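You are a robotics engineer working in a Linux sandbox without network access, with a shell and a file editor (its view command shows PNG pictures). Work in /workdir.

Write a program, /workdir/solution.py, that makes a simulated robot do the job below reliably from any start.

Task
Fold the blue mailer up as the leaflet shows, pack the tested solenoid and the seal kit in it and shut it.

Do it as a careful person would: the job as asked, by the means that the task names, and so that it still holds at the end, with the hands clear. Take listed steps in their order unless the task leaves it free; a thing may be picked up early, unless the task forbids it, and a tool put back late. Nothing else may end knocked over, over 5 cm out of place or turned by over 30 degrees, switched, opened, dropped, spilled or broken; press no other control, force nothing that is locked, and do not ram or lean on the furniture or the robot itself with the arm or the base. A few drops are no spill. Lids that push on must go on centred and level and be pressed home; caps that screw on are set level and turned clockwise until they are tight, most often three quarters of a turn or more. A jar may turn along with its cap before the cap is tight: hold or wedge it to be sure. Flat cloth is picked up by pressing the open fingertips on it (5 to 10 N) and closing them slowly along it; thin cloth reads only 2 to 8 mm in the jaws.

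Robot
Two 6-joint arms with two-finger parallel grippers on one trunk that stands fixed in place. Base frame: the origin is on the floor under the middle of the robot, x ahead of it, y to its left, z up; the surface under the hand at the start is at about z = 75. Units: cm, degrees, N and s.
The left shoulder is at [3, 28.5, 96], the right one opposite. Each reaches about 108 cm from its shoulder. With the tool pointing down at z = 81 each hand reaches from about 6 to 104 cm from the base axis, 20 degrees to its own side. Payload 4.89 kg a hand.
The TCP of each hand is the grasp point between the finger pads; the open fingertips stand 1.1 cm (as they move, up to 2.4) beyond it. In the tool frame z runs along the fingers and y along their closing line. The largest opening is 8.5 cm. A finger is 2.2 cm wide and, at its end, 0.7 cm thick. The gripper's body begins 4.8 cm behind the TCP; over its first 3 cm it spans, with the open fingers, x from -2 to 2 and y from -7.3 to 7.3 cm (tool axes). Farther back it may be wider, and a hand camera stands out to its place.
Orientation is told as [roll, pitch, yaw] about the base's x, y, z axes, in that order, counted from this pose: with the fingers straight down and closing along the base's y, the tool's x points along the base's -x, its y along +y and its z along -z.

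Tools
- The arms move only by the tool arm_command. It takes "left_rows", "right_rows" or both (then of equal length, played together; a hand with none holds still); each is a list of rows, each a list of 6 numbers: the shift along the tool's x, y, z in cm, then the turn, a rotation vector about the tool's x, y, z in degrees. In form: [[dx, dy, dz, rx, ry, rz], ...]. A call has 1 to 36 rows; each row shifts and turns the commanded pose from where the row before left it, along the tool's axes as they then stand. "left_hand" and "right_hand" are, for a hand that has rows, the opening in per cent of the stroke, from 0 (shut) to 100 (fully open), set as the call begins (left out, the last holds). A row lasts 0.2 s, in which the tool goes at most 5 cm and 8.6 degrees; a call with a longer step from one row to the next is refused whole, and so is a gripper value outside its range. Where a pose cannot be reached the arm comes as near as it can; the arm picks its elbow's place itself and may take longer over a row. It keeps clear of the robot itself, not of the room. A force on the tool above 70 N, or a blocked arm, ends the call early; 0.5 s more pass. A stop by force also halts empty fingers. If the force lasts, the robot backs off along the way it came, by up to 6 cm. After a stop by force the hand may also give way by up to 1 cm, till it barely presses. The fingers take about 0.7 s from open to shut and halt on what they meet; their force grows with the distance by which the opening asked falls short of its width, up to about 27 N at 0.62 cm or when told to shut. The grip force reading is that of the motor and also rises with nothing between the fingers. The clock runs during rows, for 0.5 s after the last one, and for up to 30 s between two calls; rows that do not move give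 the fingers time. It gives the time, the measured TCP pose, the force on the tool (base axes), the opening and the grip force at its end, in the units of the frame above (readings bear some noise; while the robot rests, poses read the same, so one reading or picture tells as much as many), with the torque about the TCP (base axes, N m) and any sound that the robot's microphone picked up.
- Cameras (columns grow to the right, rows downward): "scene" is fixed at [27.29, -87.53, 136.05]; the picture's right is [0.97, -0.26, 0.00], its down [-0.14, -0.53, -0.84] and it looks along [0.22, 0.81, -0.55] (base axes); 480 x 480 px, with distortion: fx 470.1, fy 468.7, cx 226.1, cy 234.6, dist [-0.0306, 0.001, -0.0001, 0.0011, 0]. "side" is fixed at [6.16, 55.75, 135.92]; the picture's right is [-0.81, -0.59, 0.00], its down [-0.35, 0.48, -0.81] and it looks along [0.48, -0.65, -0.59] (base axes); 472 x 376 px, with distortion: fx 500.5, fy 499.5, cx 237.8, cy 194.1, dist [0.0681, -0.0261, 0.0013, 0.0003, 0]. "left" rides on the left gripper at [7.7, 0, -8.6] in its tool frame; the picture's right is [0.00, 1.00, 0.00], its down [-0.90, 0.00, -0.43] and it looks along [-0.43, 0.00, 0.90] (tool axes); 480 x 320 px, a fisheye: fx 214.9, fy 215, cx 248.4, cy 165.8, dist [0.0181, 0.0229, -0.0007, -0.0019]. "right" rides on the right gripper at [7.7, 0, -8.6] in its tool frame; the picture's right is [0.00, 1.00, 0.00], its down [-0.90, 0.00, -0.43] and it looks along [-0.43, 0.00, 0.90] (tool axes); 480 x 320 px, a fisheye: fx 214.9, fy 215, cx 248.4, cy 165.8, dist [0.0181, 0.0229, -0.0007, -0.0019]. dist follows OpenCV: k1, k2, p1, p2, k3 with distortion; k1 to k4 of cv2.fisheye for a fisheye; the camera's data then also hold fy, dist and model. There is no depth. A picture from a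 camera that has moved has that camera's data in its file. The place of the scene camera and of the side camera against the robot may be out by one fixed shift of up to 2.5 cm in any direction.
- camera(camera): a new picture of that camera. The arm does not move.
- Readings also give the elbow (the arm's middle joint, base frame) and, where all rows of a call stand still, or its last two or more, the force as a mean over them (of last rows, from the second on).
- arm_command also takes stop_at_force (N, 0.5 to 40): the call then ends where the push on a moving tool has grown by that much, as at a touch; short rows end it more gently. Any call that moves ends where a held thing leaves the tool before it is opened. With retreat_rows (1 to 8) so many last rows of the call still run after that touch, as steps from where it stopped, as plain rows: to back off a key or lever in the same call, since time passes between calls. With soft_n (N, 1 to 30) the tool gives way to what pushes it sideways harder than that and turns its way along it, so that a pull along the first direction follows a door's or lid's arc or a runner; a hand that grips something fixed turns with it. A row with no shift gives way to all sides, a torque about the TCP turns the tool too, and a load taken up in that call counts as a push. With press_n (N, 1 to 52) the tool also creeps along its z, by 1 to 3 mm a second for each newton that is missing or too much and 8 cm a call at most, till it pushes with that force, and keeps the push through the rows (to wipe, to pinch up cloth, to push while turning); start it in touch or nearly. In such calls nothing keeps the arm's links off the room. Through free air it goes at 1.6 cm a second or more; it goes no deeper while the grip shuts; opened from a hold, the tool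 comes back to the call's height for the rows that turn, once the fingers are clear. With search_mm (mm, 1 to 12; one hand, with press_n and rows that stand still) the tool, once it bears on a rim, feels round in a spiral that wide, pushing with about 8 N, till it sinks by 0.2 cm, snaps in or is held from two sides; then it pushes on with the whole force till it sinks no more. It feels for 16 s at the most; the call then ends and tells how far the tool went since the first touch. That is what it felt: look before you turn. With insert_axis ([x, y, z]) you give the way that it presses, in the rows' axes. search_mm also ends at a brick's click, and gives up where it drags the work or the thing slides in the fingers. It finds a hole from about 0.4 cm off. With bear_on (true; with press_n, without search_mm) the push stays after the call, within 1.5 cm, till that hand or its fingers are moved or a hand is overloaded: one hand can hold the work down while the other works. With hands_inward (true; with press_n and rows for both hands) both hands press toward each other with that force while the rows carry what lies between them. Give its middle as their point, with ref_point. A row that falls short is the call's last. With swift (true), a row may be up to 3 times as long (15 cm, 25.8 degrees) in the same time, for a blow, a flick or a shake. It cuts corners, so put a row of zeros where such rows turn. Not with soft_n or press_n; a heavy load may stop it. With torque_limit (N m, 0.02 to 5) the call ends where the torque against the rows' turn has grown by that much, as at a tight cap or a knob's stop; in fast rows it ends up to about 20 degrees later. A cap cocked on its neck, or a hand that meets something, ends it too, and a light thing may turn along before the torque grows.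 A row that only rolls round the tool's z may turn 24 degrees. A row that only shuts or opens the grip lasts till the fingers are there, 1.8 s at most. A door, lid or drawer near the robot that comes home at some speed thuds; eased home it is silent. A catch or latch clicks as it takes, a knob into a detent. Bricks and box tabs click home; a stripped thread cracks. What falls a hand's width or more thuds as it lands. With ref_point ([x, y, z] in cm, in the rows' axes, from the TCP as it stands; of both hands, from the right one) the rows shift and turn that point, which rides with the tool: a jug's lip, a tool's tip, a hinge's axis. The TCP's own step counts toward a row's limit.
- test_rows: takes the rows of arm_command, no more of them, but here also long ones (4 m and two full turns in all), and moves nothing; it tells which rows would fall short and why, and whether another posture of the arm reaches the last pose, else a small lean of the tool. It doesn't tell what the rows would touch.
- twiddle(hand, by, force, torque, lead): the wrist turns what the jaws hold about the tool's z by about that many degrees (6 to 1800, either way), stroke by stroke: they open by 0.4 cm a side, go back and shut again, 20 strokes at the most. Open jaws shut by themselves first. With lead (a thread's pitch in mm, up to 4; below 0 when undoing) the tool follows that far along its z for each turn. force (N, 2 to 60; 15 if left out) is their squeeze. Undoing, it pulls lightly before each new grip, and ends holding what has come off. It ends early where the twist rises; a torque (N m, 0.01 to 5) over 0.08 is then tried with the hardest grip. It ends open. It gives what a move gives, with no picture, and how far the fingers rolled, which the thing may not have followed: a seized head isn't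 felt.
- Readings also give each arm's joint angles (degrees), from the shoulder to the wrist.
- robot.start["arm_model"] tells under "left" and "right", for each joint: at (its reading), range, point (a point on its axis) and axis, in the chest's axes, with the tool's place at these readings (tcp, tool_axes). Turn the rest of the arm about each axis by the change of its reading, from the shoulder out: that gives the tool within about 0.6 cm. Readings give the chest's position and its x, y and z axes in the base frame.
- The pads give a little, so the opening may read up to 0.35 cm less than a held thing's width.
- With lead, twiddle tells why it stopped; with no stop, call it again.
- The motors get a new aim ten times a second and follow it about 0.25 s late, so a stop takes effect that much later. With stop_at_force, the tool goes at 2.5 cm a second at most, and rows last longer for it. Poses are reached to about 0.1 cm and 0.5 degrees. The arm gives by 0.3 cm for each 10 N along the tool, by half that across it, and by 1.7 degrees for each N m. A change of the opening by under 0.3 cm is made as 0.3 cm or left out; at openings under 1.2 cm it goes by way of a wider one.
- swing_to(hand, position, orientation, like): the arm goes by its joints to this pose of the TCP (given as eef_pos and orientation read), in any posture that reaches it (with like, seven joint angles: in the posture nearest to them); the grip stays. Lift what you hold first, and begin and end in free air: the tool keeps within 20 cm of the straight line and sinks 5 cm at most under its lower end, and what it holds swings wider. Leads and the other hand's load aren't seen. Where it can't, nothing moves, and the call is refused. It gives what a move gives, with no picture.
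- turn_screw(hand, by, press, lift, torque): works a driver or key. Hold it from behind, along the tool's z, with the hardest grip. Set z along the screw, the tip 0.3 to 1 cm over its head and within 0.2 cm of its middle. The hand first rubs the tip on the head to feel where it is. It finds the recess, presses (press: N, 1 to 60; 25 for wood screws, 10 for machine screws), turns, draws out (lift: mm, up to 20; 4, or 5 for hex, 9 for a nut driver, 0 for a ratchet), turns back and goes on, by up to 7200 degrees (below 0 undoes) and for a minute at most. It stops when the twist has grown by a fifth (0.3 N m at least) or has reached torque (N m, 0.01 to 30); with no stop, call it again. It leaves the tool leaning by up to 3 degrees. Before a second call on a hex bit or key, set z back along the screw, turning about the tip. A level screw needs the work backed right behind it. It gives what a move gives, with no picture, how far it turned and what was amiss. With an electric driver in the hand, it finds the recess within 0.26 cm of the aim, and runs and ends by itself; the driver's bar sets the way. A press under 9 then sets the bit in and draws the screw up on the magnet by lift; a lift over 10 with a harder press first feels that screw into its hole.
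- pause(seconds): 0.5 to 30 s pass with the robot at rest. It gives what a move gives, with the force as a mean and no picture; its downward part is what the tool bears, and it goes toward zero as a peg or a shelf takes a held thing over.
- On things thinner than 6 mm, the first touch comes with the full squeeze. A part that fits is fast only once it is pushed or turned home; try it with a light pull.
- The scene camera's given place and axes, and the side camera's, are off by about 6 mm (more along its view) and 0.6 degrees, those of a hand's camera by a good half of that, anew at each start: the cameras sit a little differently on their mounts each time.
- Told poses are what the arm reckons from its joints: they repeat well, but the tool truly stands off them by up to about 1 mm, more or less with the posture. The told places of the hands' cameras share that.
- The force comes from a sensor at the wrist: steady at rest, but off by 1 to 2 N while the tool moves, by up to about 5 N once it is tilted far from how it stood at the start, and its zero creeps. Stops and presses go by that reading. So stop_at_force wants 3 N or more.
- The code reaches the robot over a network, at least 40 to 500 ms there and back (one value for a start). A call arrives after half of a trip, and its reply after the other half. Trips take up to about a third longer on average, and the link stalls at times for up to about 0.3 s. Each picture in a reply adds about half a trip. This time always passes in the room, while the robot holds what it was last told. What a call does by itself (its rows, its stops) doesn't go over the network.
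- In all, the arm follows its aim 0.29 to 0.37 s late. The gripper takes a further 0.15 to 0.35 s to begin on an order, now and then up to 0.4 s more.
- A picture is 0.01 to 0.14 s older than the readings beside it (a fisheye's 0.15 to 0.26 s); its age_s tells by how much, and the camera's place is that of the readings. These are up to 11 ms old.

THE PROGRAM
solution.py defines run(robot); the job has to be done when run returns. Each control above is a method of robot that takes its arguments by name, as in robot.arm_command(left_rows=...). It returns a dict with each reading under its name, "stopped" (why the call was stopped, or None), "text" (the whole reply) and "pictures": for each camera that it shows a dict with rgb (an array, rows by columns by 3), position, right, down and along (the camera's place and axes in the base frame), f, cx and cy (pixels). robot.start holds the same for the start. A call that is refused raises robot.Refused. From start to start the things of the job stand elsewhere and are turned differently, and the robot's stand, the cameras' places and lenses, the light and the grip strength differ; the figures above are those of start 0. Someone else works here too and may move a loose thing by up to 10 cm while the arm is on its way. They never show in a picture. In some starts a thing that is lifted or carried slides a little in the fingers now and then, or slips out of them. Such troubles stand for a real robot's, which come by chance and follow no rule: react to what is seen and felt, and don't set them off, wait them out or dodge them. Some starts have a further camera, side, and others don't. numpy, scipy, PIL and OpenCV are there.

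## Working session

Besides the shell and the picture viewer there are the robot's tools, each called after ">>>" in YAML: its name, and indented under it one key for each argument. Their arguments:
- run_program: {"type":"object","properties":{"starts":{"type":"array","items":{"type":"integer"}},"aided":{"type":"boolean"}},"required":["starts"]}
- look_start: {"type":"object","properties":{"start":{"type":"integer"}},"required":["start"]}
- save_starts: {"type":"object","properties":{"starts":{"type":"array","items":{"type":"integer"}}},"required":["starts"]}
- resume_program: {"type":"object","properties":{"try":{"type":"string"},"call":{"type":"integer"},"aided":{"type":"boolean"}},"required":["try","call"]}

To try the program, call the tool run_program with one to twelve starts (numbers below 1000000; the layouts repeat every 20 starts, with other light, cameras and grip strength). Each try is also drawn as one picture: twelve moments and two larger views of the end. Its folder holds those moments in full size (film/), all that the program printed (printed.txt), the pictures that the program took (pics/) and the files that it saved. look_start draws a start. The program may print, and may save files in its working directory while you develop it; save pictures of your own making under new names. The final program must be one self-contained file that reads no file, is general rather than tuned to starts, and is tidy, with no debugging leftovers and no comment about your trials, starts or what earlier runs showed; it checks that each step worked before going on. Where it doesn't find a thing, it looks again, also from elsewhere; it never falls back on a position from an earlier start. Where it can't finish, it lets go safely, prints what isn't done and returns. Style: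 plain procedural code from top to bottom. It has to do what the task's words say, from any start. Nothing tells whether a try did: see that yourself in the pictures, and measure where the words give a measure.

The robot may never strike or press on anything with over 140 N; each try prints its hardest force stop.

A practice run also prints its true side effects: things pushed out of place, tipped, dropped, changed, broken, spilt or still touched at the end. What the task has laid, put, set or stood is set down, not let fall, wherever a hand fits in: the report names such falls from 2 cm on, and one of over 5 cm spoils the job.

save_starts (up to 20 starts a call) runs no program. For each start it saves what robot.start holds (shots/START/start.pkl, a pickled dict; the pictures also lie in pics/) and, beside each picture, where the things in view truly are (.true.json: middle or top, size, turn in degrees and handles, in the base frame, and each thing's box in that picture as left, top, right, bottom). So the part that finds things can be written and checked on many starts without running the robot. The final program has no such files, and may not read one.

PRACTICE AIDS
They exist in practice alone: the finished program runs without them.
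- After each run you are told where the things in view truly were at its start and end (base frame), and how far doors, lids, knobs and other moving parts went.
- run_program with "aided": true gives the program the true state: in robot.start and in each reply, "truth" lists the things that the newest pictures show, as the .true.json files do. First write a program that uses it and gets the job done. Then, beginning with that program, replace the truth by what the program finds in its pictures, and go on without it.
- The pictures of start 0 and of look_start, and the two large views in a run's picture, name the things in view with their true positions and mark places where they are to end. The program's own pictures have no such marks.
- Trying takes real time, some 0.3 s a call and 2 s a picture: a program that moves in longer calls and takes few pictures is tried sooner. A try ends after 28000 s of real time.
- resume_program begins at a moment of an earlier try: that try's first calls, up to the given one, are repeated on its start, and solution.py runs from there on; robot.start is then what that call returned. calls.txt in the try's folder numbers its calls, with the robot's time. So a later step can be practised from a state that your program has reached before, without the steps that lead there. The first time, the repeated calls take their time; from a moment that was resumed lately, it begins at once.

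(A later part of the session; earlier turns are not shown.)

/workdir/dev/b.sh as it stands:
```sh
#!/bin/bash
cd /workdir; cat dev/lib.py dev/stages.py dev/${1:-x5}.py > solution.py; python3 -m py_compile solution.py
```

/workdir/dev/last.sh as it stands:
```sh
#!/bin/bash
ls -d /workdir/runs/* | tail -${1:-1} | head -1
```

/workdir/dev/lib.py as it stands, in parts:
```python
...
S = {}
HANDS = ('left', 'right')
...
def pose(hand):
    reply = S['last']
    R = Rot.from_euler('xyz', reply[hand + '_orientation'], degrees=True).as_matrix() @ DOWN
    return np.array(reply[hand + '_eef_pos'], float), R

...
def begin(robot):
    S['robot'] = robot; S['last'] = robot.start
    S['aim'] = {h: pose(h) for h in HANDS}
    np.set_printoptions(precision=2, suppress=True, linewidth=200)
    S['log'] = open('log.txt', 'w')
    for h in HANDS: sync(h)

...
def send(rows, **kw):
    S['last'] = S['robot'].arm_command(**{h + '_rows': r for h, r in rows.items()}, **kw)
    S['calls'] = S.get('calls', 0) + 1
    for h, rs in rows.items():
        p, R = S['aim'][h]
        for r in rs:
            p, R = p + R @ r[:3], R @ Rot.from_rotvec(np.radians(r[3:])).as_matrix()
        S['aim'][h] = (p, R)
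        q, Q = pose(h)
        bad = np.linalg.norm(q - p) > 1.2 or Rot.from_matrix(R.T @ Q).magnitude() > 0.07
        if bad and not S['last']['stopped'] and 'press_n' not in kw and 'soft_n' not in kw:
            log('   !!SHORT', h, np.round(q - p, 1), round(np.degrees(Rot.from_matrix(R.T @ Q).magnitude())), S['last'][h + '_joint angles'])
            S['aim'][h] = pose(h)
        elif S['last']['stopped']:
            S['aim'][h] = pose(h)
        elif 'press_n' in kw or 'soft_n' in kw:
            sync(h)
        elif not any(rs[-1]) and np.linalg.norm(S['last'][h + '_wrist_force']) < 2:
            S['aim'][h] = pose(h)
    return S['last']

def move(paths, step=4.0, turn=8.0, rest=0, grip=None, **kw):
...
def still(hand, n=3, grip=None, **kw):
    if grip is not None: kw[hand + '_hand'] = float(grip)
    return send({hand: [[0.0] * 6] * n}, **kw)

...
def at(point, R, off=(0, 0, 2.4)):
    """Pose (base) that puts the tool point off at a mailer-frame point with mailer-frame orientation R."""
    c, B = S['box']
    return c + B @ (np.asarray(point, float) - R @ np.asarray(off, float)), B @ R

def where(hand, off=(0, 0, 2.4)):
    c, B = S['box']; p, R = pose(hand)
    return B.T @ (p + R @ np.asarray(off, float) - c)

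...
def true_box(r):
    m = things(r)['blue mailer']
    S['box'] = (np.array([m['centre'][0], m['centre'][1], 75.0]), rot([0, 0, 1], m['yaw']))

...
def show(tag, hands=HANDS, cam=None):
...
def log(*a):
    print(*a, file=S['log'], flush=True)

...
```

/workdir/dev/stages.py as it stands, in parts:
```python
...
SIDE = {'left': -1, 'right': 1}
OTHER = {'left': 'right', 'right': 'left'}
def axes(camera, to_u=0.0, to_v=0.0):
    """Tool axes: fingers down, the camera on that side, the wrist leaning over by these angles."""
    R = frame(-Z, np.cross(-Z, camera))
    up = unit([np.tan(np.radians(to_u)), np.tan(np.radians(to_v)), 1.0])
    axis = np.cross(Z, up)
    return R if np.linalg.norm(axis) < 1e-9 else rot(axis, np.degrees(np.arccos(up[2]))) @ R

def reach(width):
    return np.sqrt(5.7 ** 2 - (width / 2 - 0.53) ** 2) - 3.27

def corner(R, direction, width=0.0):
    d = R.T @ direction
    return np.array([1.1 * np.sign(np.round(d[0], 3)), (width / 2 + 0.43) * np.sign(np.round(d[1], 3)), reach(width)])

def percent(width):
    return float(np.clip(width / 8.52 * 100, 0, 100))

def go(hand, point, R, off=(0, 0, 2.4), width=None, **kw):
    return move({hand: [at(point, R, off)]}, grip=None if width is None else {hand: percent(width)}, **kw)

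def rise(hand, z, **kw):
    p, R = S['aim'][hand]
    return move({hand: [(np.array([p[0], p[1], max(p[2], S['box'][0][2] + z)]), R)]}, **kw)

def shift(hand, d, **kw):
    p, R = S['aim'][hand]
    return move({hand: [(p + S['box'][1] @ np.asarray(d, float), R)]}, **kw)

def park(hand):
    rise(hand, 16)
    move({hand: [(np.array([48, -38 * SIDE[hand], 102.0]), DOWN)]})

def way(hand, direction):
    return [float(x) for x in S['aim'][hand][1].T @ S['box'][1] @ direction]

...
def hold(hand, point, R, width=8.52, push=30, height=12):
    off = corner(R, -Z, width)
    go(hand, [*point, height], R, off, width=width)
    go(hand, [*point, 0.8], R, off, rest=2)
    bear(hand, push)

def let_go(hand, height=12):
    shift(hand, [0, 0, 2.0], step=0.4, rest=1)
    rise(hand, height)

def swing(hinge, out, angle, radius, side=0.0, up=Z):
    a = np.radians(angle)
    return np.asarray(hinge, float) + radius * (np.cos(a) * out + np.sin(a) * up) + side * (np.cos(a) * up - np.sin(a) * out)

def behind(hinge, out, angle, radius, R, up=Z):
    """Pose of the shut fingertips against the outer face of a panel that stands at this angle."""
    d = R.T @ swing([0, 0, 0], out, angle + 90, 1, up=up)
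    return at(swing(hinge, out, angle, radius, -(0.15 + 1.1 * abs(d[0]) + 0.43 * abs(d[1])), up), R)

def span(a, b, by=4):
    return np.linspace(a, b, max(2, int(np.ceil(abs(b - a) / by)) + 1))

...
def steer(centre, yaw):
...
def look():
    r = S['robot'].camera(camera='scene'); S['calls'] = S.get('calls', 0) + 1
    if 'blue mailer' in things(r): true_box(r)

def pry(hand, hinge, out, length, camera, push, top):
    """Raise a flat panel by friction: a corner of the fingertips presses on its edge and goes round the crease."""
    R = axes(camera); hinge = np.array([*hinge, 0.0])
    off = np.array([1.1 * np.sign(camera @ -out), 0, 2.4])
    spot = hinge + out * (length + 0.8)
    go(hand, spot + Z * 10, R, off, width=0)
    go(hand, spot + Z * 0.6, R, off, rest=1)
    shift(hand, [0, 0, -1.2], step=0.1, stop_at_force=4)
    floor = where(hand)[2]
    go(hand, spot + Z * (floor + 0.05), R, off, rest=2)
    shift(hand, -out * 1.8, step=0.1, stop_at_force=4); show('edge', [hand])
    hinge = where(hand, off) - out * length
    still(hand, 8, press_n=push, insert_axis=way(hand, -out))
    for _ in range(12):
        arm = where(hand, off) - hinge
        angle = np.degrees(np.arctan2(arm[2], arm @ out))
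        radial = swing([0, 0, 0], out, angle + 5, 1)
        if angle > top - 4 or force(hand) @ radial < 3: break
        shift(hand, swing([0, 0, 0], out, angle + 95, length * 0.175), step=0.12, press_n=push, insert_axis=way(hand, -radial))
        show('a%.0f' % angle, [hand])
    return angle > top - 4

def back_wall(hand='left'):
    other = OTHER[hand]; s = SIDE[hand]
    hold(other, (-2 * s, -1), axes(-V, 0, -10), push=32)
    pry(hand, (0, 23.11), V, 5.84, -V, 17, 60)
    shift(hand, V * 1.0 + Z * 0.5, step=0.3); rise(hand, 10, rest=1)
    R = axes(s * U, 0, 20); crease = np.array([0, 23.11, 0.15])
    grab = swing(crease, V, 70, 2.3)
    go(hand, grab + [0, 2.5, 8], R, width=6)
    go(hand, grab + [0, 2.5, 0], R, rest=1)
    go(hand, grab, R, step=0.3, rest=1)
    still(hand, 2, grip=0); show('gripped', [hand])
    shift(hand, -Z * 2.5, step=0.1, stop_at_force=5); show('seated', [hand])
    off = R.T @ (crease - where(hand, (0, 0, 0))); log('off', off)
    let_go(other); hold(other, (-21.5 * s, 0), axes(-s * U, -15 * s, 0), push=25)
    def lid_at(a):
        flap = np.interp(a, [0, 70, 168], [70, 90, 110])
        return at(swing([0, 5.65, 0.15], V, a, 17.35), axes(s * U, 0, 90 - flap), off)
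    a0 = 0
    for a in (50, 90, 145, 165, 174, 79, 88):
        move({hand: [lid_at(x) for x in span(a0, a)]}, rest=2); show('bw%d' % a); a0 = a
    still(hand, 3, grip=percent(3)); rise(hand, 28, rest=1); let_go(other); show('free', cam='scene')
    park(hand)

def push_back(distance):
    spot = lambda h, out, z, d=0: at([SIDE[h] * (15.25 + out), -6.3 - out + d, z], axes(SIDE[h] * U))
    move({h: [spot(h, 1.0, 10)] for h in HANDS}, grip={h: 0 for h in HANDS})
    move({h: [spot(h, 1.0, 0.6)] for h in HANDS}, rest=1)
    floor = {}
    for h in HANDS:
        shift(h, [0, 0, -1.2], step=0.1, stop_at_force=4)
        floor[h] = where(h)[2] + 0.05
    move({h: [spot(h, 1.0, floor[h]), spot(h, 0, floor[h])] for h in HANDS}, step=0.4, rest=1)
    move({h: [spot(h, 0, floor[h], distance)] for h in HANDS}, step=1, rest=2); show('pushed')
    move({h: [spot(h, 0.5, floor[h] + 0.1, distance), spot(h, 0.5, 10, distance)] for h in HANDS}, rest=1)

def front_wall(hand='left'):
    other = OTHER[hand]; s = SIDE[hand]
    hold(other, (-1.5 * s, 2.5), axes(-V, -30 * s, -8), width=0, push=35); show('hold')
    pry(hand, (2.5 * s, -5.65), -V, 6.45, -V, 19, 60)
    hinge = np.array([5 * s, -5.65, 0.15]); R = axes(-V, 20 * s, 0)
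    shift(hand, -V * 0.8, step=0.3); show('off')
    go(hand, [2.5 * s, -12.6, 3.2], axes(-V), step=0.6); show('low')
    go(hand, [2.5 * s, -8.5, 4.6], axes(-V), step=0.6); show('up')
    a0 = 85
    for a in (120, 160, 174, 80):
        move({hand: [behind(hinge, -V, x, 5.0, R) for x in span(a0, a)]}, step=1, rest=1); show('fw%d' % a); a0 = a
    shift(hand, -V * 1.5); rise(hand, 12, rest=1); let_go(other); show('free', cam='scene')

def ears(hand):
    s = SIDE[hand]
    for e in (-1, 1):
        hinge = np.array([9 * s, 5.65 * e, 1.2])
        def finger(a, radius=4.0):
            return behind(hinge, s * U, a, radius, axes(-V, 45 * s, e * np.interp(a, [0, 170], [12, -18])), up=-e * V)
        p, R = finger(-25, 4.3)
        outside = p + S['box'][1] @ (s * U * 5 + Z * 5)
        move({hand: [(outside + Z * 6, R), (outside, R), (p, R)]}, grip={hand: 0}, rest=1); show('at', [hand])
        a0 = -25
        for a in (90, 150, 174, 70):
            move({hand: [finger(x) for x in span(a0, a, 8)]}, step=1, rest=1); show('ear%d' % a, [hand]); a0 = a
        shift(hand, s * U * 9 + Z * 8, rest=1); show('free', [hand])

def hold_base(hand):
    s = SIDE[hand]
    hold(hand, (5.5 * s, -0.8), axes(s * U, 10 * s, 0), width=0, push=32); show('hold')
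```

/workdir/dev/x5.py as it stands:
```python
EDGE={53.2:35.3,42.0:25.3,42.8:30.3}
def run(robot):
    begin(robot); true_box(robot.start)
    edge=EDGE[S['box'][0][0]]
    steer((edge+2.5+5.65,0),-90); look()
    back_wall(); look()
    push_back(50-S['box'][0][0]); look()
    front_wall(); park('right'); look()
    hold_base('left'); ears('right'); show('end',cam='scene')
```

View /workdir/runs/024_start14/film.png

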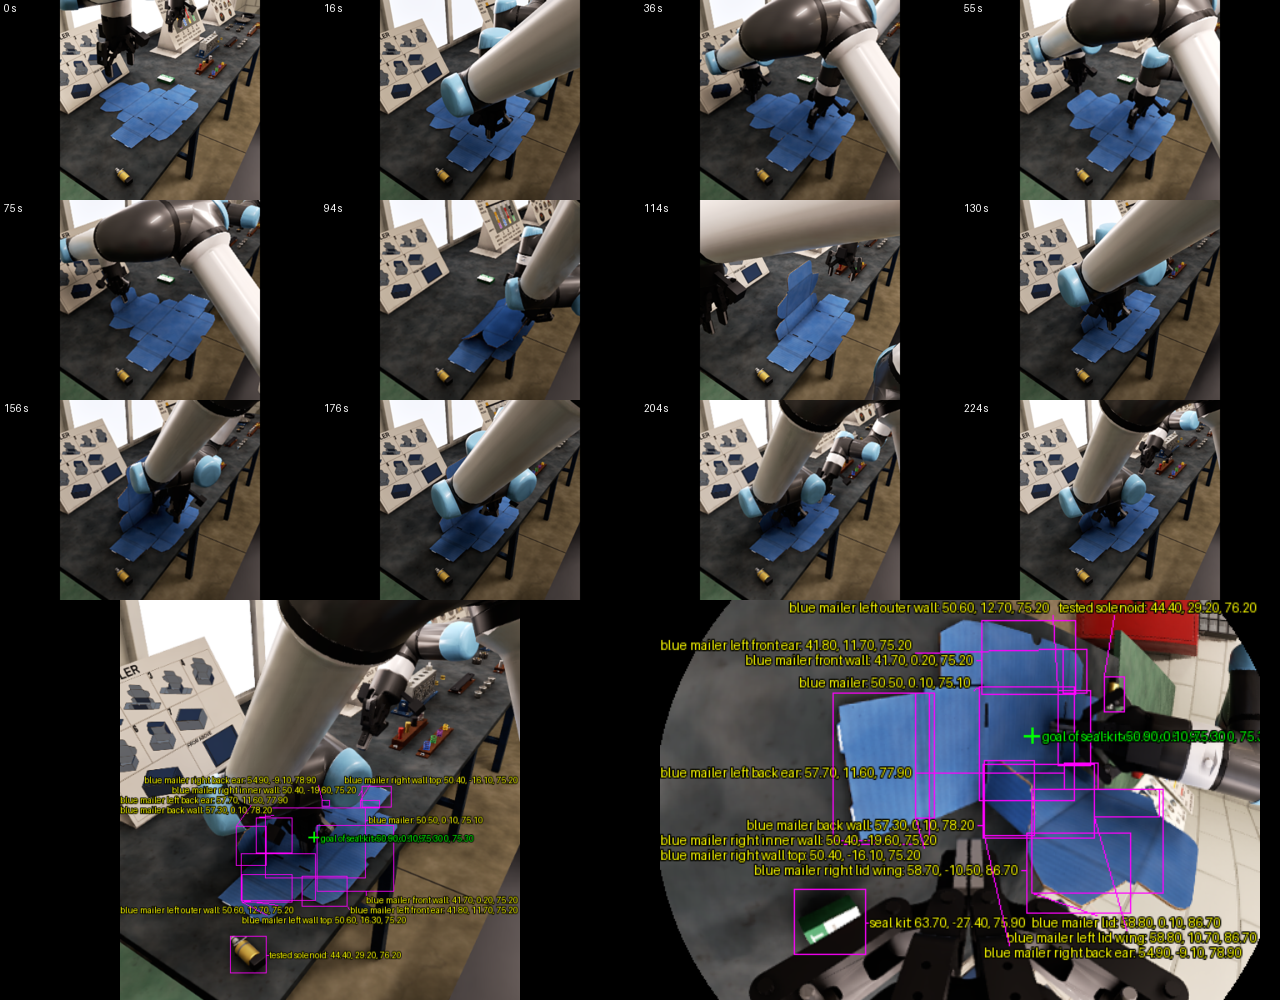

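```bash
cd /workdir; python3 - <<'E'
s=open('dev/lib.py').read()
s=s.replace("""    S['calls'] = S.get('calls', 0) + 1
    for h, rs in rows.items():""","""    S['calls'] = S.get('calls', 0) + 1
    if S['last']['stopped'] and 'changed by as' not in S['last']['stopped']:
        log('   !!STOP', S['calls'], S['last']['stopped'], [S['last'][h + '_wrist_force'] for h in HANDS])
    for h, rs in rows.items():""")
open('dev/lib.py','w').write(s)
s=open('dev/stages.py').read()
s=s.replace("""    return move({hand: [(np.array([p[0], p[1], max(p[2], S['box'][0][2] + z)]), R)]}, **kw)
""","""    move({hand: [(np.array([p[0], p[1], max(p[2], S['box'][0][2] + z)]), R)]}, rest=1)
    S['aim'][hand] = pose(hand)
""")
s=s.replace("""    off = corner(R, -Z, width)
    go(hand, [*point, height], R, off, width=width)
    go(hand, [*point, 0.8], R, off, rest=2)
""","""    off = np.array([0, 0, reach(width)])
    go(hand, [*point, height], R, off, width=width)
    go(hand, [*point, 0.8 + (R @ (off - corner(R, -Z, width)))[2]], R, off, rest=2)
""")
a=s.index("    let_go(other); hold(other, (-21.5"); b=s.index("def push_back")
s=s[:a]+'''    let_go(other); hold(other, (-18 * s, 0), axes(-s * U, -15 * s, 0), push=25)
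    hinge = np.array([0, 5.65, 0.15])
    def lid_at(a):
        flap = np.interp(a, [0, 70, 140], [70, 100, 125])
        return at(swing(hinge, V, a, 17.35), axes(s * U, 0, 90 - flap), off)
    move({hand: [lid_at(x) for x in span(0, 142)]}, rest=1); show('bw')
    move({hand: [lid_at(x) for x in span(142, 75)]}, rest=1)
    still(hand, 3, grip=percent(3)); rise(hand, 28); show('free')
    def finger(a):
        return behind(hinge, V, a, 5.2, axes(s * U, 0, np.interp(a, [70, 150], [45, 10])))
    R = axes(s * U, 0, 45)
    move({hand: [at([0, 19, 25], R), at([0, 17, 12], R), finger(55)]}, grip={hand: 0}, rest=1); show('behind')
    a0 = 55
    for a in (120, 160, 173, 100, 70):
        move({hand: [finger(x) for x in span(a0, a)]}, step=1, rest=1); show('bw%d' % a); a0 = a
    shift(hand, V * 6 + Z * 6); rise(hand, 28); let_go(other); show('free', cam='scene')
    park(hand)

'''+s[b:]
s=s.replace("hold(other, (-1.5 * s, 2.5), axes(-V, -30 * s, -8), width=0, push=35)","hold(other, (-1.5 * s, 2.6), axes(-V, -25 * s, -8), width=0, push=32)")
s=s.replace("pry(hand, (2.5 * s, -5.65), -V, 6.45, -V, 19, 60)","pry(hand, (2.5 * s, -5.65), -V, 6.45, -V, 17, 60)")
s=s.replace("hold(hand, (5.5 * s, -0.8)","hold(hand, (4.5 * s, -0.8)")
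s=s.replace("still(hand, 8, press_n=push, insert_axis=way(hand, -out))\n","still(hand, 8, press_n=push, insert_axis=way(hand, -out)); show('pressed')\n")
s=s.replace("rise(hand, 10, rest=1)","rise(hand, 10)").replace("rise(hand, 12, rest=1)","rise(hand, 12)")
s=s.replace("        show('a%.0f' % angle, [hand])\n","    show('a%.0f' % angle, [hand])\n")
open('dev/stages.py','w').write(s)
E
dev/b.sh
```

```text
(no output)
```

>>> run_program:
  starts: [14]
  aided: true

```text
start 14: the program ran to its end; ended at 260 s after 113 calls; force stops 0; side effects: post box is still touched; picture: runs/025_start14/film.png
truly, at the start (base frame, cm): blue mailer middle [53.2, -4.6, 75.1], turned -94.0 degrees; tested solenoid middle [44.4, 29.2, 76.2], turned -102.0 degrees; blue mailer inside top [53.6, -4.6, 75.3], turned -94.0 degrees; seal kit middle [63.7, -27.4, 75.9], turned 180.0 degrees; red spool middle [53.5, -45.1, 77.6], turned -90.0 degrees; gold spool middle [53.5, -49.7, 77.5], turned -90.0 degrees; blue mailer left inner wall middle [54.5, 15.1, 75.1], turned to 0.0 degrees (shut 90.0, open 0.0); black spool middle [53.5, -54.3, 77.4], turned -90.0 degrees; blue mailer left wall top middle [54.3, 11.5, 75.1], turned to 0.0 degrees (shut 90.0, open 0.0); blue mailer left outer wall middle [54.0, 8.0, 75.1], turned to -0.0 degrees (shut 90.0, open 0.0); blue spring middle [46.0, -45.1, 76.7], turned -90.0 degrees; blue mailer left front ear middle [45.2, 7.4, 75.1], turned to -0.0 degrees (shut 90.0, open 0.0); blue mailer right inner wall middle [52.0, -24.3, 75.1], turned to 0.0 degrees (shut 90.0, open 0.0); blue mailer left back ear middle [62.7, 6.3, 75.1], turned to 0.0 degrees (shut 90.0, open 0.0); silver spool middle [53.5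, -58.9, 77.3], turned -90.0 degrees; green spring middle [46.0, -49.7, 76.6], turned -90.0 degrees
truly, at the end (base frame, cm): blue mailer middle [50.8, 0.5, 75.1], turned -93.0 degrees; tested solenoid middle [44.4, 29.2, 76.2], turned -102.0 degrees; blue mailer inside top [51.2, 0.5, 75.3], turned -93.0 degrees; seal kit middle [63.7, -27.4, 75.9], turned 180.0 degrees; blue mailer back wall middle [56.8, 0.3, 78.4], turned to 83.5 degrees (shut 90.0, open 0.0); blue mailer left outer wall middle [51.3, 13.1, 75.2], turned to 0.1 degrees (shut 90.0, open 0.0); blue mailer front wall middle [42.1, 0.9, 76.3], turned to 20.8 degrees (shut 90.0, open 0.0); blue mailer left front ear middle [42.7, 12.4, 76.3], turned to 0.3 degrees (shut 90.0, open 0.0); blue mailer left back ear middle [58.8, 11.1, 78.1], turned to -38.4 degrees (shut 90.0, open 0.0); blue mailer right inner wall middle [49.9, -19.2, 75.2], turned to 0.3 degrees (shut 90.0, open 0.0); blue mailer left wall top middle [51.5, 16.7, 75.2], turned to -0.0 degrees (shut 90.0, open 0.0); blue mailer right wall top middle [50.1, -15.6, 75.2], turned to -0.5 degrees (shut 90.0, open 0.0); blue mailer right lid wing middle [57.3, -10.4, 87.1], turned to 0.1 degrees (shut 90.0, open 0.0); blue mailer lid middle [57.8, 0.2, 87.1], turned to 0.2 degrees (shut 90.0, open 0.0); blue mailer left lid wing middle [58.2, 10.8, 87.1], turned to 0.0 degrees (shut 90.0, open 0.0); blue mailer right outer wall middle [50.2, -12.0, 75.2], turned to 0.4 degrees (shut 90.0, open 0.0)
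truly, parts that move: blue mailer left inner wall turns from 90 (shut) to 0 (open) degrees: 0 at the start, 0 to 0 on the way, -0 at the end; blue mailer left wall top turns from 90 (shut) to 0 (open) degrees: 0 at the start, 0 to 0 on the way, -0 at the end; blue mailer left outer wall turns from 90 (shut) to 0 (open) degrees: -0 at the start, -0 to 0.2 on the way, 0.1 at the end; blue mailer left front ear turns from 90 (shut) to 0 (open) degrees: -0 at the start, -0 to 0.4 on the way, 0.3 at the end; blue mailer right inner wall turns from 90 (shut) to 0 (open) degrees: 0 at the start, 0 to 0.8 on the way, 0.3 at the end; blue mailer left back ear turns from 90 (shut) to 0 (open) degrees: 0 at the start, -65.5 to 0 on the way, -38.4 at the end; blue mailer right back ear turns from 90 (shut) to 0 (open) degrees: 0 at the start, -65.5 to 0.1 on the way, -38.8 at the end; blue mailer right wall top turns from 90 (shut) to 0 (open) degrees: 0 at the start, -0.7 to 0.1 on the way, -0.5 at the end
```

```bash
cd /workdir; tail -n +3 $(dev/last.sh)/log.txt
```

```text
#17 edge | l 0.0,30.1,0.0 F-0,2,0 STOP touch  ||   box [43.5, 0.0, 75.1] -90
#18 pressed | l -0.1,30.1,0.2 F-0,16,-0 | r 1.9,-0.8,-0.9 F3,-6,32 w8.55  ||   box [43.5, 0.0, 75.1] -90
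#24 a67 | l -0.1,26.5,5.4 F-3,9,13  || TF=66  box [43.4, 0.0, 75.1] -90
#30 gripped | l 0.0,23.6,2.3 F-0,-6,0 w0.29  || LID=4 TF=65  box [43.5, 0.0, 75.1] -90
#31 seated | l 0.0,23.7,1.5 F-2,-1,2 w0.29 STOP touch  || TF=69  box [43.5, 0.0, 75.1] -90
off [ 0.01 -0.07  3.88]
#39 bw | l -0.1,-8.7,12.2 F-1,-1,4 w0.29 | r 17.6,0.0,-0.7 F-1,-5,23 w8.55  || BW=136 LID=9 TF=-20  box [43.6, 0.0, 75.1] -90
#42 free | l -0.1,10.0,25.7 F0,-0,-0 w2.99 | r 17.6,0.1,-0.7 F-3,-3,25 w8.55  || BW=68 TF=4  box [43.7, 0.0, 75.2] -90
   !!SHORT left [ 9.2 -0.  21. ] 4 [20.8, 67.5, 0.0, 1.4, 29.7, 76.7, -73.9]
#43 behind | l 0.0,18.4,25.0 F0,1,-1 | r 17.6,0.1,-0.7 F-0,-2,23 w8.55  || BW=68 TF=4  box [43.7, 0.0, 75.2] -90
#45 bw120 | l 0.1,3.4,4.9 F1,2,-0 | r 17.7,0.1,-0.8 F-2,-3,26 w8.55  || BW=121 TF=4  box [43.7, 0.0, 75.2] -90
   !!SHORT left [ 0.5 -0.1  1.2] 1 [31.4, 29.1, 0.0, 104.8, 126.1, 84.8, -58.8]
#46 bw160 | l 0.1,1.4,3.3 F-3,10,25 | r 17.7,0.1,-0.8 F-2,-2,26 w8.55  || BW=146 LBE=-16 RBE=-16  box [43.6, 0.0, 75.1] -90
#47 bw173 | l 0.1,0.6,1.8 F-3,8,44 | r 17.7,0.0,-0.8 F-2,-3,25 w8.55  || BW=163 LBE=-66 RBE=-66  box [43.6, 0.0, 75.1] -90
   !!SHORT left [-0.6 -0.  -1.2] 1 [25.8, 40.7, 0.0, 82.8, 93.7, 76.5, -67.7]
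#48 bw100 | l 0.0,4.6,4.2 F0,1,-0 | r 17.7,0.1,-0.8 F-2,-3,26 w8.55  || BW=111 LBE=-39 RBE=-39 TF=4  box [43.6, 0.0, 75.2] -90
#49 bw70 | l 0.0,8.0,4.8 F-0,-0,-0 | r 17.7,0.1,-0.8 F-2,-3,26 w8.61  || BW=92 LBE=-39 RBE=-39 TF=4  box [43.6, 0.0, 75.2] -90
#53 free | l 0.1,14.0,26.3 F0,0,-1 | r 17.7,-0.1,9.7 F-0,-1,0 w8.53  || BW=92 LBE=-38 RBE=-38 TF=4  box [43.6, 0.0, 75.2] -90
#63 pushed | l -15.3,0.1,0.1 F-3,0,-0 | r 15.3,0.1,0.1 F3,1,0  || LBE=-38 RBE=-38  box [50.1, -0.1, 75.1] -90
#69 hold | l -15.8,-6.9,10.1 F-1,-0,0 | r 1.5,2.6,0.5 F4,-5,32  || BW=83 LBE=-38 RBE=-38  box [50.1, -0.1, 75.1] -90
#74 edge | l -2.5,-13.3,0.0 F-0,-0,-0 STOP touch  || BW=83 LBE=-38 RBE=-38  box [50.1, 0.0, 75.1] -90
#75 pressed | l -2.6,-12.8,0.1 F-2,-16,3 | r 1.5,2.9,0.5 F3,2,32  || BW=83 LBE=-38 RBE=-38  box [50.5, 0.0, 75.1] -91
#81 a69 | l -2.6,-9.1,5.9 F-4,-11,14  || BW=83 FW=64 LBE=-38 RBE=-38  box [50.7, 0.0, 75.1] -91
#82 off | l -2.6,-9.7,5.5 F-2,-5,4 | r 1.5,3.0,0.5 F2,6,32  || BW=83 FW=57 LBE=-38 RBE=-38  box [50.7, 0.0, 75.1] -91
#83 low | l -2.4,-12.5,3.2 F-0,-0,0 | r 1.5,3.0,0.5 F2,6,32  || BW=83 FW=30 LBE=-38 RBE=-38  box [50.7, 0.0, 75.1] -91
#84 up | l -2.5,-8.4,4.6 F0,-0,0 | r 1.5,3.0,0.5 F2,6,32  || BW=83 FW=30 LBE=-38 RBE=-38  box [50.7, 0.0, 75.1] -91
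#85 fw120 | l -5.0,-4.1,5.1 F-0,-0,1 | r 1.5,3.0,0.5 F1,5,32  || BW=83 FW=30 RBE=-38  box [50.6, 0.0, 75.1] -91
#86 fw160 | l -5.0,-1.2,2.5 F0,-1,0 | r 1.5,3.0,0.5 F1,5,32  || BW=83 FW=30 LBE=-38 RBE=-38  box [50.6, 0.0, 75.1] -91
#87 fw174 | l -5.0,-0.7,1.1 F0,-0,1 | r 1.5,3.0,0.5 F2,5,32  || BW=83 FW=30 LBE=-38 RBE=-38  box [50.6, 0.0, 75.1] -91
#88 fw80 | l -5.0,-7.7,4.8 F-1,-0,0 | r 1.5,3.0,0.5 F2,4,32  || BW=83 FW=30 LBE=-38 RBE=-38  box [50.6, 0.0, 75.1] -91
#92 free | l -5.0,-9.2,9.7 F0,-1,0 | r 1.5,2.6,9.9 F-0,-1,1  || BW=83 FW=30 LBE=-38 RBE=-38 TF=4  box [50.3, 0.0, 75.1] -91
#100 hold | l -4.6,-0.7,0.4 F-2,-8,33 | r 38.0,-1.8,24.6 F-0,1,-0  || BW=83 FW=30 LBE=-38 RBE=-38  box [50.3, 0.0, 75.1] -91
#101 at | r 12.2,-8.9,1.4 F0,-3,5  || BW=83 FW=9 LBE=-38  box [50.8, 0.6, 75.1] -93
#102 ear90 | r 9.3,-1.9,1.4 F-1,-3,1  || BW=83 FW=21 LBE=-38 RBE=-38 RFE=-2  box [50.8, 0.6, 75.1] -93
#103 ear150 | r 6.0,-2.9,1.3 F-1,-3,1  || BW=83 FW=21 LBE=-38 RBE=-38 RFE=-2  box [50.8, 0.6, 75.1] -93
#104 ear174 | r 5.0,-4.3,1.4 F-1,-4,1  || BW=83 FW=21 LBE=-38 RBE=-38 RFE=-2  box [50.8, 0.6, 75.1] -93
#105 ear70 | r 11.0,-2.4,1.4 F-2,-3,2  || BW=83 FW=21 LBE=-38 RBE=-38 RFE=-2  box [50.8, 0.6, 75.1] -93
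#106 free | r 20.1,-2.4,9.3 F-2,-4,2  || BW=83 FW=21 LBE=-38  box [50.8, 0.6, 75.1] -93
#107 at | r 12.2,8.4,1.3 F-1,-4,1  || BW=84 FW=21 LBE=-38 RBE=-50  box [50.8, 0.6, 75.1] -93
#108 ear90 | r 9.4,1.4,1.3 F-1,-4,2  || BW=84 FW=21 LBE=-38 RBE=-39 RFE=-2  box [50.8, 0.6, 75.1] -93
#109 ear150 | r 6.0,2.4,1.3 F-1,-3,2  || BW=84 FW=21 LBE=-38 RBE=-39 RFE=-2  box [50.8, 0.6, 75.1] -93
#110 ear174 | r 5.1,3.8,1.3 F-1,-3,3  || BW=84 FW=21 LBE=-38 RBE=-39 RFE=-2  box [50.8, 0.6, 75.1] -93
#111 ear70 | r 11.0,1.9,1.3 F-1,-4,1  || BW=84 FW=21 LBE=-38 RBE=-39 RFE=-2  box [50.8, 0.5, 75.1] -93
#112 free | r 20.1,2.0,9.3 F-2,-3,1  || BW=84 FW=21 LBE=-38  box [50.8, 0.5, 75.1] -93
#112 end | l -4.7,-0.4,0.4 F-6,1,31 | r 20.1,2.0,9.3 F-2,-3,1  || BW=84 FW=21 LBE=-38  box [50.8, 0.5, 75.1] -93
```

```bash
cd /workdir; python3 - <<'E'
s=open('dev/stages.py').read()
a=s.index("    move({hand: [lid_at(x) for x in span(0, 142)]}"); b=s.index("def push_back")
s=s[:a]+'''    move({hand: [lid_at(x) for x in span(0, 150)]}, rest=1); show('bw')
    move({hand: [lid_at(x) for x in span(150, 78)]}, rest=1)
    still(hand, 3, grip=percent(3)); rise(hand, 28); let_go(other); show('free')

'''+s[b:]
a=s.index("def front_wall")
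s=s[:a]+'''def front_wall(hand='left'):
    other = OTHER[hand]; s = SIDE[hand]
    hold(other, (-1.0 * s, 2.6), axes(-V, -25 * s, -5), width=0, push=32); show('hold')
    held = where(other)
    pry(hand, (2.5 * s, -5.65), -V, 6.45, -V, 17, 60)
    shift(hand, -V * 1.0 + Z * 0.5, step=0.3); rise(hand, 7); show('off')
    follow(other, held)
    hinge = np.array([4.5 * s, -5.65, 0.15])
    def finger(a):
        return behind(hinge, -V, a, 5.0, axes(-V, 15 * s, np.interp(a, [60, 130], [-25, 0])))
    R = axes(-V, 15 * s, -25)
    move({hand: [at([4.5 * s, -14, 7], R), at([4.5 * s, -13, 1.6], R), at([4.5 * s, -11.8, 1.6], R), finger(60)]}, step=1, rest=1); show('hooked')
    a0 = 60
    for a in (120, 144, 60):
        move({hand: [finger(x) for x in span(a0, a)]}, step=1, rest=1); show('fw%d' % a); a0 = a
    shift(hand, -V * 1.5); rise(hand, 12); let_go(other); show('free')

def follow(hand, held):
    c, B = S['box']
    S['box'] = (c + B @ ((where(hand) - held) * [1, 1, 0]), B)

def ears(hand):
    s = SIDE[hand]
    for e in (-1, 1):
        def finger(a, radius=4.0):
            z = np.interp(a, [0, 90, 165], [2.6, 2.3, 1.1])
            hinge = np.array([9 * s, (5.65 + 0.2 * z) * e, z])
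            return behind(hinge, s * U, a, radius, axes(-V, 45 * s, e * np.interp(a, [0, 170], [20, -15])), up=-e * V)
        p, R = finger(-25, 4.3)
        outside = p + S['box'][1] @ (s * U * 5 + Z * 5)
        move({hand: [(outside + Z * 6, R), (outside, R), (p, R)]}, grip={hand: 0}, rest=1); show('at', [hand])
        a0 = -25
        for a in (90, 172, 70):
            move({hand: [finger(x) for x in span(a0, a, 8)]}, step=1, rest=1); show('ear%d' % a, [hand]); a0 = a
        shift(hand, s * U * 9 + Z * 8, rest=1); show('free', [hand])

def hold_base(hand):
    s = SIDE[hand]
    hold(hand, (4.5 * s, -0.3), axes(s * U, 10 * s, 0), width=0, push=32); show('hold')

def side_wall(hand):
    other = OTHER[hand]; s = SIDE[hand]; out = s * U
    held = where(other)
    pry(hand, (16.3 * s, 0), out, 6.6, out, 14, 80)
    shift(hand, out * 1.0 + Z * 0.5, step=0.3); rise(hand, 9); show('off')
    follow(other, held)
    def finger(wall, flap, lean, width=0.0, radius=4.6):
        R = axes(-V, lean * s, 0)
        top = swing(9.33 * out + 0.15 * Z, out, wall, 6.5)
        knee = swing(top, out, wall + flap / 2, 0.67)
        return at(swing(knee, out, wall + flap, radius, -0.15), R, (0, -s * (width / 2 + 0.3), reach(width)))
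    R = axes(-V, 45 * s, 0)
    move({hand: [at(out * 25 + Z * 9, R), at(out * 23.5 + Z * 1.5, R), at(out * 21.5 + Z * 1.5, R), finger(0, 60, 45)]}, step=1.5, rest=1); show('hooked')
    a = np.array([0, 60, 45.0])
    for b in ([20, 70, 40], [55, 80, 20], [88, 90, -8]):
        move({hand: [finger(*x) for x in np.linspace(a, b, 8)[1:]]}, step=1, rest=1); show(str(b)); a = b
    for w in (2, 3.5, 5.2):
        move({hand: [finger(88, 90, -8, w)]}, grip={hand: percent(w)}, step=0.5, rest=1); show('open')
    for flap in (105, 120, 135, 150, 165, 175):
        w = 0.9 + 4.6 * np.cos(np.radians(flap - 90))
        move({hand: [finger(90, flap, 0, w)]}, grip={hand: percent(w)}, step=0.5, rest=1); show('roll%d' % flap)
    still(hand, 4, grip=0); show('pinched', cam='scene')
    still(hand, 4, grip=percent(3)); show('opened')
    rise(hand, 12); show('free', cam='scene')
'''
open('dev/stages.py','w').write(s)
open('dev/x5.py','w').write('''EDGE={53.2:35.3,42.0:25.3,42.8:30.3}
def run(robot):
    begin(robot); true_box(robot.start)
    edge=EDGE[S['box'][0][0]]
    steer((edge+2.5+5.65,0),-90); look()
    back_wall(); look()
    push_back(50-S['box'][0][0]); look()
    front_wall(); park('right'); look()
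    hold_base('left'); ears('right'); show('end',cam='scene')
    side_wall('right')
''')
E
dev/b.sh
```

```text
(no output)
```

>>> run_program:
  starts: [14]
  aided: true

```text
start 14: the program ran to its end; ended at 288 s after 128 calls; force stops 0; side effects: post box is still touched; picture: runs/026_start14/film.png
truly, at the start (base frame, cm): blue mailer middle [53.2, -4.6, 75.1], turned -94.0 degrees; tested solenoid middle [44.4, 29.2, 76.2], turned -102.0 degrees; blue mailer inside top [53.6, -4.6, 75.3], turned -94.0 degrees; seal kit middle [63.7, -27.4, 75.9], turned 180.0 degrees; red spool middle [53.5, -45.1, 77.6], turned -90.0 degrees; gold spool middle [53.5, -49.7, 77.5], turned -90.0 degrees; blue mailer left inner wall middle [54.5, 15.1, 75.1], turned to 0.0 degrees (shut 90.0, open 0.0); black spool middle [53.5, -54.3, 77.4], turned -90.0 degrees; blue mailer left wall top middle [54.3, 11.5, 75.1], turned to 0.0 degrees (shut 90.0, open 0.0); blue mailer left outer wall middle [54.0, 8.0, 75.1], turned to -0.0 degrees (shut 90.0, open 0.0); blue spring middle [46.0, -45.1, 76.7], turned -90.0 degrees; blue mailer left front ear middle [45.2, 7.4, 75.1], turned to -0.0 degrees (shut 90.0, open 0.0); blue mailer right inner wall middle [52.0, -24.3, 75.1], turned to 0.0 degrees (shut 90.0, open 0.0); blue mailer left back ear middle [62.7, 6.3, 75.1], turned to 0.0 degrees (shut 90.0, open 0.0); silver spool middle [53.5, -58.9, 77.3], turned -90.0 degrees; green spring middle [46.0, -49.7, 76.6], turned -90.0 degrees
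truly, at the end (base frame, cm): blue mailer middle [50.8, 0.2, 75.1], turned -90.0 degrees; tested solenoid middle [44.4, 29.2, 76.2], turned -102.0 degrees; blue mailer inside top [51.2, 0.2, 75.3], turned -90.0 degrees; seal kit middle [63.7, -27.4, 75.9], turned 180.0 degrees; blue mailer left outer wall middle [50.7, 12.8, 75.2], turned to 0.1 degrees (shut 90.0, open 0.0); blue mailer front wall middle [44.0, 0.2, 78.1], turned to 68.5 degrees (shut 90.0, open 0.0); blue mailer back wall middle [57.8, 0.3, 78.1], turned to 64.6 degrees (shut 90.0, open 0.0); blue mailer left front ear middle [43.9, 11.7, 78.0], turned to -1.1 degrees (shut 90.0, open 0.0); blue mailer right front ear middle [46.3, -9.4, 78.9], turned to 75.8 degrees (shut 90.0, open 0.0); blue mailer left back ear middle [57.7, 11.8, 77.9], turned to -1.1 degrees (shut 90.0, open 0.0); blue mailer right back ear middle [55.6, -8.9, 79.0], turned to 85.5 degrees (shut 90.0, open 0.0); blue mailer right lid wing middle [60.2, -10.0, 86.6], turned to 30.1 degrees (shut 90.0, open 0.0); blue mailer left wall top middle [50.7, 16.4, 75.2], turned to -0.0 degrees (shut 90.0, open 0.0); blue mailer right outer wall middle [50.9, -12.2, 76.3], turned to 20.8 degrees (shut 90.0, open 0.0); blue mailer right inner wall middle [50.9, -17.3, 80.5], turned to 42.1 degrees (shut 90.0, open 0.0); blue mailer right wall top middle [50.9, -15.5, 77.6], turned to -0.5 degrees (shut 90.0, open 0.0)
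truly, parts that move: blue mailer left inner wall turns from 90 (shut) to 0 (open) degrees: 0 at the start, 0 to 0 on the way, -0 at the end; blue mailer left wall top turns from 90 (shut) to 0 (open) degrees: 0 at the start, 0 to 0 on the way, -0 at the end; blue mailer left outer wall turns from 90 (shut) to 0 (open) degrees: -0 at the start, -0 to 0.3 on the way, 0.1 at the end; blue mailer left front ear turns from 90 (shut) to 0 (open) degrees: -0 at the start, -8.8 to 0.4 on the way, -1.1 at the end; blue mailer right inner wall turns from 90 (shut) to 0 (open) degrees: 0 at the start, 0 to 78.6 on the way, 42.1 at the end; blue mailer left back ear turns from 90 (shut) to 0 (open) degrees: 0 at the start, -1.2 to 0 on the way, -1.1 at the end; blue mailer right back ear turns from 90 (shut) to 0 (open) degrees: 0 at the start, -4.2 to 164.2 on the way, 85.5 at the end; blue mailer right wall top turns from 90 (shut) to 0 (open) degrees: 0 at the start, -0.6 to 13.2 on the way, -0.5 at the end
```

```bash
cd /workdir; tail -n +8 $(dev/last.sh)/log.txt
```

```text
off [ 0.03 -0.01  4.51]
#38 bw | l -0.1,-10.5,10.6 F-1,2,3 w0.29 | r 17.7,-0.0,-0.8 F-1,-5,24 w8.55  || BW=139 LID=18 RBE=-4 TF=-30  box [43.4, 0.1, 75.2] -90
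#43 free | l -0.0,8.9,25.6 F-0,-0,0 w2.99 | r 17.7,-0.0,9.7 F-0,-1,0 w8.53  || BW=71 LID=5 TF=4  box [43.5, 0.1, 75.2] -90
#50 pushed | l -15.3,0.2,0.0 F-3,-0,0 | r 15.3,0.3,0.1 F4,-0,-0  ||   box [50.2, 0.1, 75.2] -90
#56 hold | l -15.7,-6.9,10.1 F-0,0,-0 | r 1.0,2.6,0.4 F1,-7,33  || BW=66 LID=4  box [50.1, 0.1, 75.1] -90
#61 edge | l -2.5,-13.2,0.1 F0,-0,0 STOP touch  || BW=66 LID=4  box [50.1, 0.1, 75.1] -90
#62 pressed | l -2.5,-12.8,0.0 F-3,-16,3 | r 1.1,2.9,0.4 F2,1,31  || BW=66 LID=4  box [50.4, 0.0, 75.1] -90
#67 a57 | l -2.6,-10.1,5.2 F-4,-13,11  || BW=66 FW=52 LID=4  box [50.6, 0.0, 75.1] -91
#69 off | l -2.5,-10.7,5.4 F0,0,0 | r 1.1,3.1,0.4 F2,5,31  || BW=66 FW=22 LID=4  box [50.6, 0.0, 75.1] -91
#70 hooked | l -4.5,-9.4,3.8 F1,-4,-0 | r 1.0,2.6,0.4 F2,5,31  || BW=66 FW=58 LID=4  box [50.6, 0.0, 75.1] -91
#71 fw120 | l -4.4,-4.2,5.0 F1,-4,1 | r 1.0,2.6,0.4 F1,5,31  || BW=66 FW=116 LID=4  box [50.6, 0.0, 75.1] -91
#72 fw144 | l -4.4,-2.4,3.9 F-0,-9,3 | r 1.0,2.6,0.4 F1,5,31  || BW=66 FW=140 LFE=-9 LID=4 RFE=-9  box [50.6, 0.0, 75.1] -91
#73 fw60 | l -4.5,-9.3,3.8 F0,-0,1 | r 1.0,2.6,0.4 F1,4,31  || BW=66 FW=73 LID=4  box [50.6, 0.0, 75.1] -91
#77 free | l -4.4,-10.7,9.8 F0,-1,0 | r 0.9,2.1,9.9 F-1,-1,0  || BW=66 FW=72 LID=4 TF=4  box [50.3, 0.1, 75.1] -91
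#84 hold | l -4.5,-0.3,0.4 F-2,-8,33 | r 38.1,-1.7,24.7 F-0,0,0  || BW=66 FW=72 LID=4  box [50.3, 0.1, 75.1] -91
#85 at | r 12.3,-9.1,2.7 F-1,-4,3  || BW=66 FW=72 LID=4  box [50.3, 0.1, 75.1] -91
#86 ear90 | r 9.5,-2.0,2.4 F-1,-4,2  || BW=66 FW=84 RFE=89  box [50.3, 0.1, 75.1] -91
#87 ear172 | r 5.3,-3.9,1.1 F-1,-3,1  || BW=66 FW=68 LID=4 RFE=167  box [50.3, 0.1, 75.1] -91
#88 ear70 | r 11.1,-2.5,2.4 F-1,-3,2  || BW=66 FW=68 LID=4 RFE=87  box [50.3, 0.1, 75.1] -91
#89 free | r 20.2,-2.6,10.4 F-1,-3,2  || BW=66 FW=68 LID=4 RFE=87  box [50.4, 0.1, 75.1] -91
#90 at | r 12.4,9.3,2.7 F-1,-4,1  || BW=66 FW=68 LID=4  box [50.4, 0.1, 75.1] -91
#91 ear90 | r 9.6,2.2,2.4 F2,-3,2  || BW=79 FW=68 RBE=86 RFE=87 RLW=55  box [50.6, 0.2, 75.1] -90
#92 ear172 | r 5.3,4.2,1.2 F0,-4,3  || BW=65 FW=68 LID=4 RBE=164 RFE=87 RLW=30  box [50.6, 0.2, 75.1] -90
#93 ear70 | r 11.2,2.8,2.5 F-2,-4,1  || BW=65 FW=68 RBE=86 RFE=87 RLW=30  box [50.6, 0.2, 75.1] -90
#94 free | r 20.2,2.7,10.4 F-2,-4,1  || BW=65 FW=68 LID=4 RFE=87 RLW=30  box [50.6, 0.2, 75.1] -90
#94 end | l -4.6,-0.1,0.4 F-3,-3,32 | r 20.2,2.7,10.4 F-2,-4,1  || BW=65 FW=68 LID=4 RFE=87 RLW=30  box [50.6, 0.2, 75.1] -90
#100 edge | r 23.8,0.0,0.1 F1,1,-0 STOP touch  || BW=65 FW=68 LID=4 RFE=87  box [50.6, 0.2, 75.1] -90
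#101 pressed | l -4.6,-0.0,0.4 F-3,-3,32 | r 23.8,0.1,0.1 F13,-1,0  || BW=65 FW=68 LID=4 RFE=87  box [50.6, 0.2, 75.1] -90
#108 a76 | r 18.7,0.0,6.3 F4,-3,12  || BW=65 FW=68 RBE=86 RFE=87 RIW=77 RLW=30  box [50.6, 0.2, 75.1] -90
#110 off | l -4.6,-0.0,0.4 F-4,-2,32 | r 19.6,0.0,6.5 F-0,0,-0  || BW=65 FW=68 RBE=86 RFE=87 RIW=37 RLW=30  box [50.6, 0.2, 75.1] -90
#111 hooked | l -4.6,-0.1,0.4 F-4,-2,32 | r 18.8,0.0,4.6 F-1,-4,1  || BW=65 FW=68 LID=4 RBE=86 RFE=87 RIW=53 ROW=8 RWT=5  box [50.6, 0.2, 75.1] -90
#112 [20, 70, 40] | l -4.6,-0.1,0.4 F-4,-2,32 | r 15.8,-0.0,7.7 F1,-3,1  || BW=65 FW=68 RBE=86 RFE=87 RIW=70 RLW=30 ROW=18 RWT=9  box [50.6, 0.2, 75.1] -90
#113 [55, 80, 20] | l -4.6,-0.0,0.4 F-4,-2,32 | r 9.6,-0.0,9.6 F1,-1,1  || BW=65 FW=68 RBE=86 RFE=87 RIW=79 RLW=30 ROW=50 RWT=11  box [50.6, 0.2, 75.1] -90
#114 [88, 90, -8] | l -4.6,-0.0,0.4 F-10,-1,30 | r 4.2,0.1,7.9 F13,0,13  || BW=65 FW=68 LID=4 RBE=86 RFE=87 RLW=30 ROW=21  box [50.6, 0.2, 75.1] -90
#115 open | l -4.6,-0.1,0.5 F-19,-2,31 | r 3.6,0.2,7.5 F25,-1,8 w1.92  || BW=65 FW=68 LID=4 RBE=86 RFE=87 RLW=30 ROW=21  box [50.7, 0.2, 75.1] -90
#116 open | l -4.6,-0.0,0.5 F-27,-4,32 | r 3.2,0.1,7.1 F33,0,4 w3.43  || BW=65 FW=68 LID=4 RBE=86 RFE=87 RLW=30 ROW=21  box [50.7, 0.2, 75.1] -90
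   !!SHORT right [ 0.1 -1.3  0.1] 4 [30.2, 27.0, 0.0, 102.9, 127.5, 93.9, 31.4]
#117 open | l -4.9,-0.0,0.6 F-38,-2,30 | r 2.8,0.2,6.8 F50,-1,9 w4.89  || BW=65 FW=68 LID=4 RBE=86 RFE=87 RLW=30 ROW=21  box [50.7, 0.4, 75.1] -90
#118 roll105 | l -5.3,0.1,0.5 F-44,-5,31 | r 1.8,0.2,6.3 F59,1,18 w4.91  || BW=65 FW=68 LID=4 RBE=86 RFE=87 RLW=30 ROW=21  box [50.8, 0.7, 75.1] -90
   !!SHORT right [ 0.3 -0.2  1.5] 2 [28.3, 26.4, 0.0, 106.6, 134.7, 88.4, 29.2]
#119 roll120 | l -5.3,0.1,0.5 F-47,-0,32 | r 2.0,0.3,6.1 F52,-2,35 w4.6  || BW=65 FW=68 LID=4 RBE=86 RFE=87 RLW=30 ROW=21  box [50.8, 0.7, 75.1] -90
#120 roll135 | l -5.3,0.1,0.5 F-41,-1,33 | r 2.6,0.1,4.3 F43,1,43 w4.32  || BW=65 FW=68 LID=4 RBE=86 RFE=87 RLW=30 ROW=21  box [50.8, 0.7, 75.1] -90
#121 roll150 | l -5.3,0.1,0.4 F-35,-1,33 | r 4.0,-0.1,2.8 F29,1,27 w3.33  || BW=65 FW=68 RBE=86 RFE=87 RIW=42 RLW=30 ROW=21  box [50.8, 0.7, 75.1] -90
   !!SHORT right [-0.4  0.8 -1. ] 7 [28.8, 30.7, 0.0, 107.1, 133.6, 95.3, 30.4]
#122 roll165 | l -4.8,0.0,0.4 F-11,-1,31 | r 5.5,-0.5,1.3 F0,0,-0 w2.13  || BW=65 FW=68 RBE=86 RFE=87 RIW=42 RLW=30 ROW=21  box [50.8, 0.3, 75.1] -90
#123 roll175 | l -4.8,0.0,0.4 F-11,-1,31 | r 7.2,-0.0,2.2 F0,0,0 w1.33  || BW=65 FW=68 RBE=86 RFE=84 RIW=42 RLW=30 ROW=21  box [50.8, 0.2, 75.1] -90
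#124 pinched | l -4.8,0.0,0.4 F-10,-1,31 | r 7.2,-0.1,2.2 F-0,0,0  || BW=65 FW=68 RBE=86 RFE=84 RIW=42 RLW=30 ROW=21  box [50.8, 0.2, 75.1] -90
#126 opened | l -4.8,0.0,0.4 F-10,-1,31 | r 7.1,-0.0,2.2 F-0,0,0 w2.99  || BW=65 FW=68 RBE=86 RFE=76 RIW=42 RLW=30 ROW=21  box [50.8, 0.2, 75.1] -90
#127 free | l -4.8,0.0,0.4 F-10,-1,30 | r 7.2,-0.1,9.6 F0,1,-0 w2.99  || BW=65 FW=68 RBE=86 RFE=76 RIW=42 RLW=30 ROW=21  box [50.8, 0.2, 75.1] -90
```

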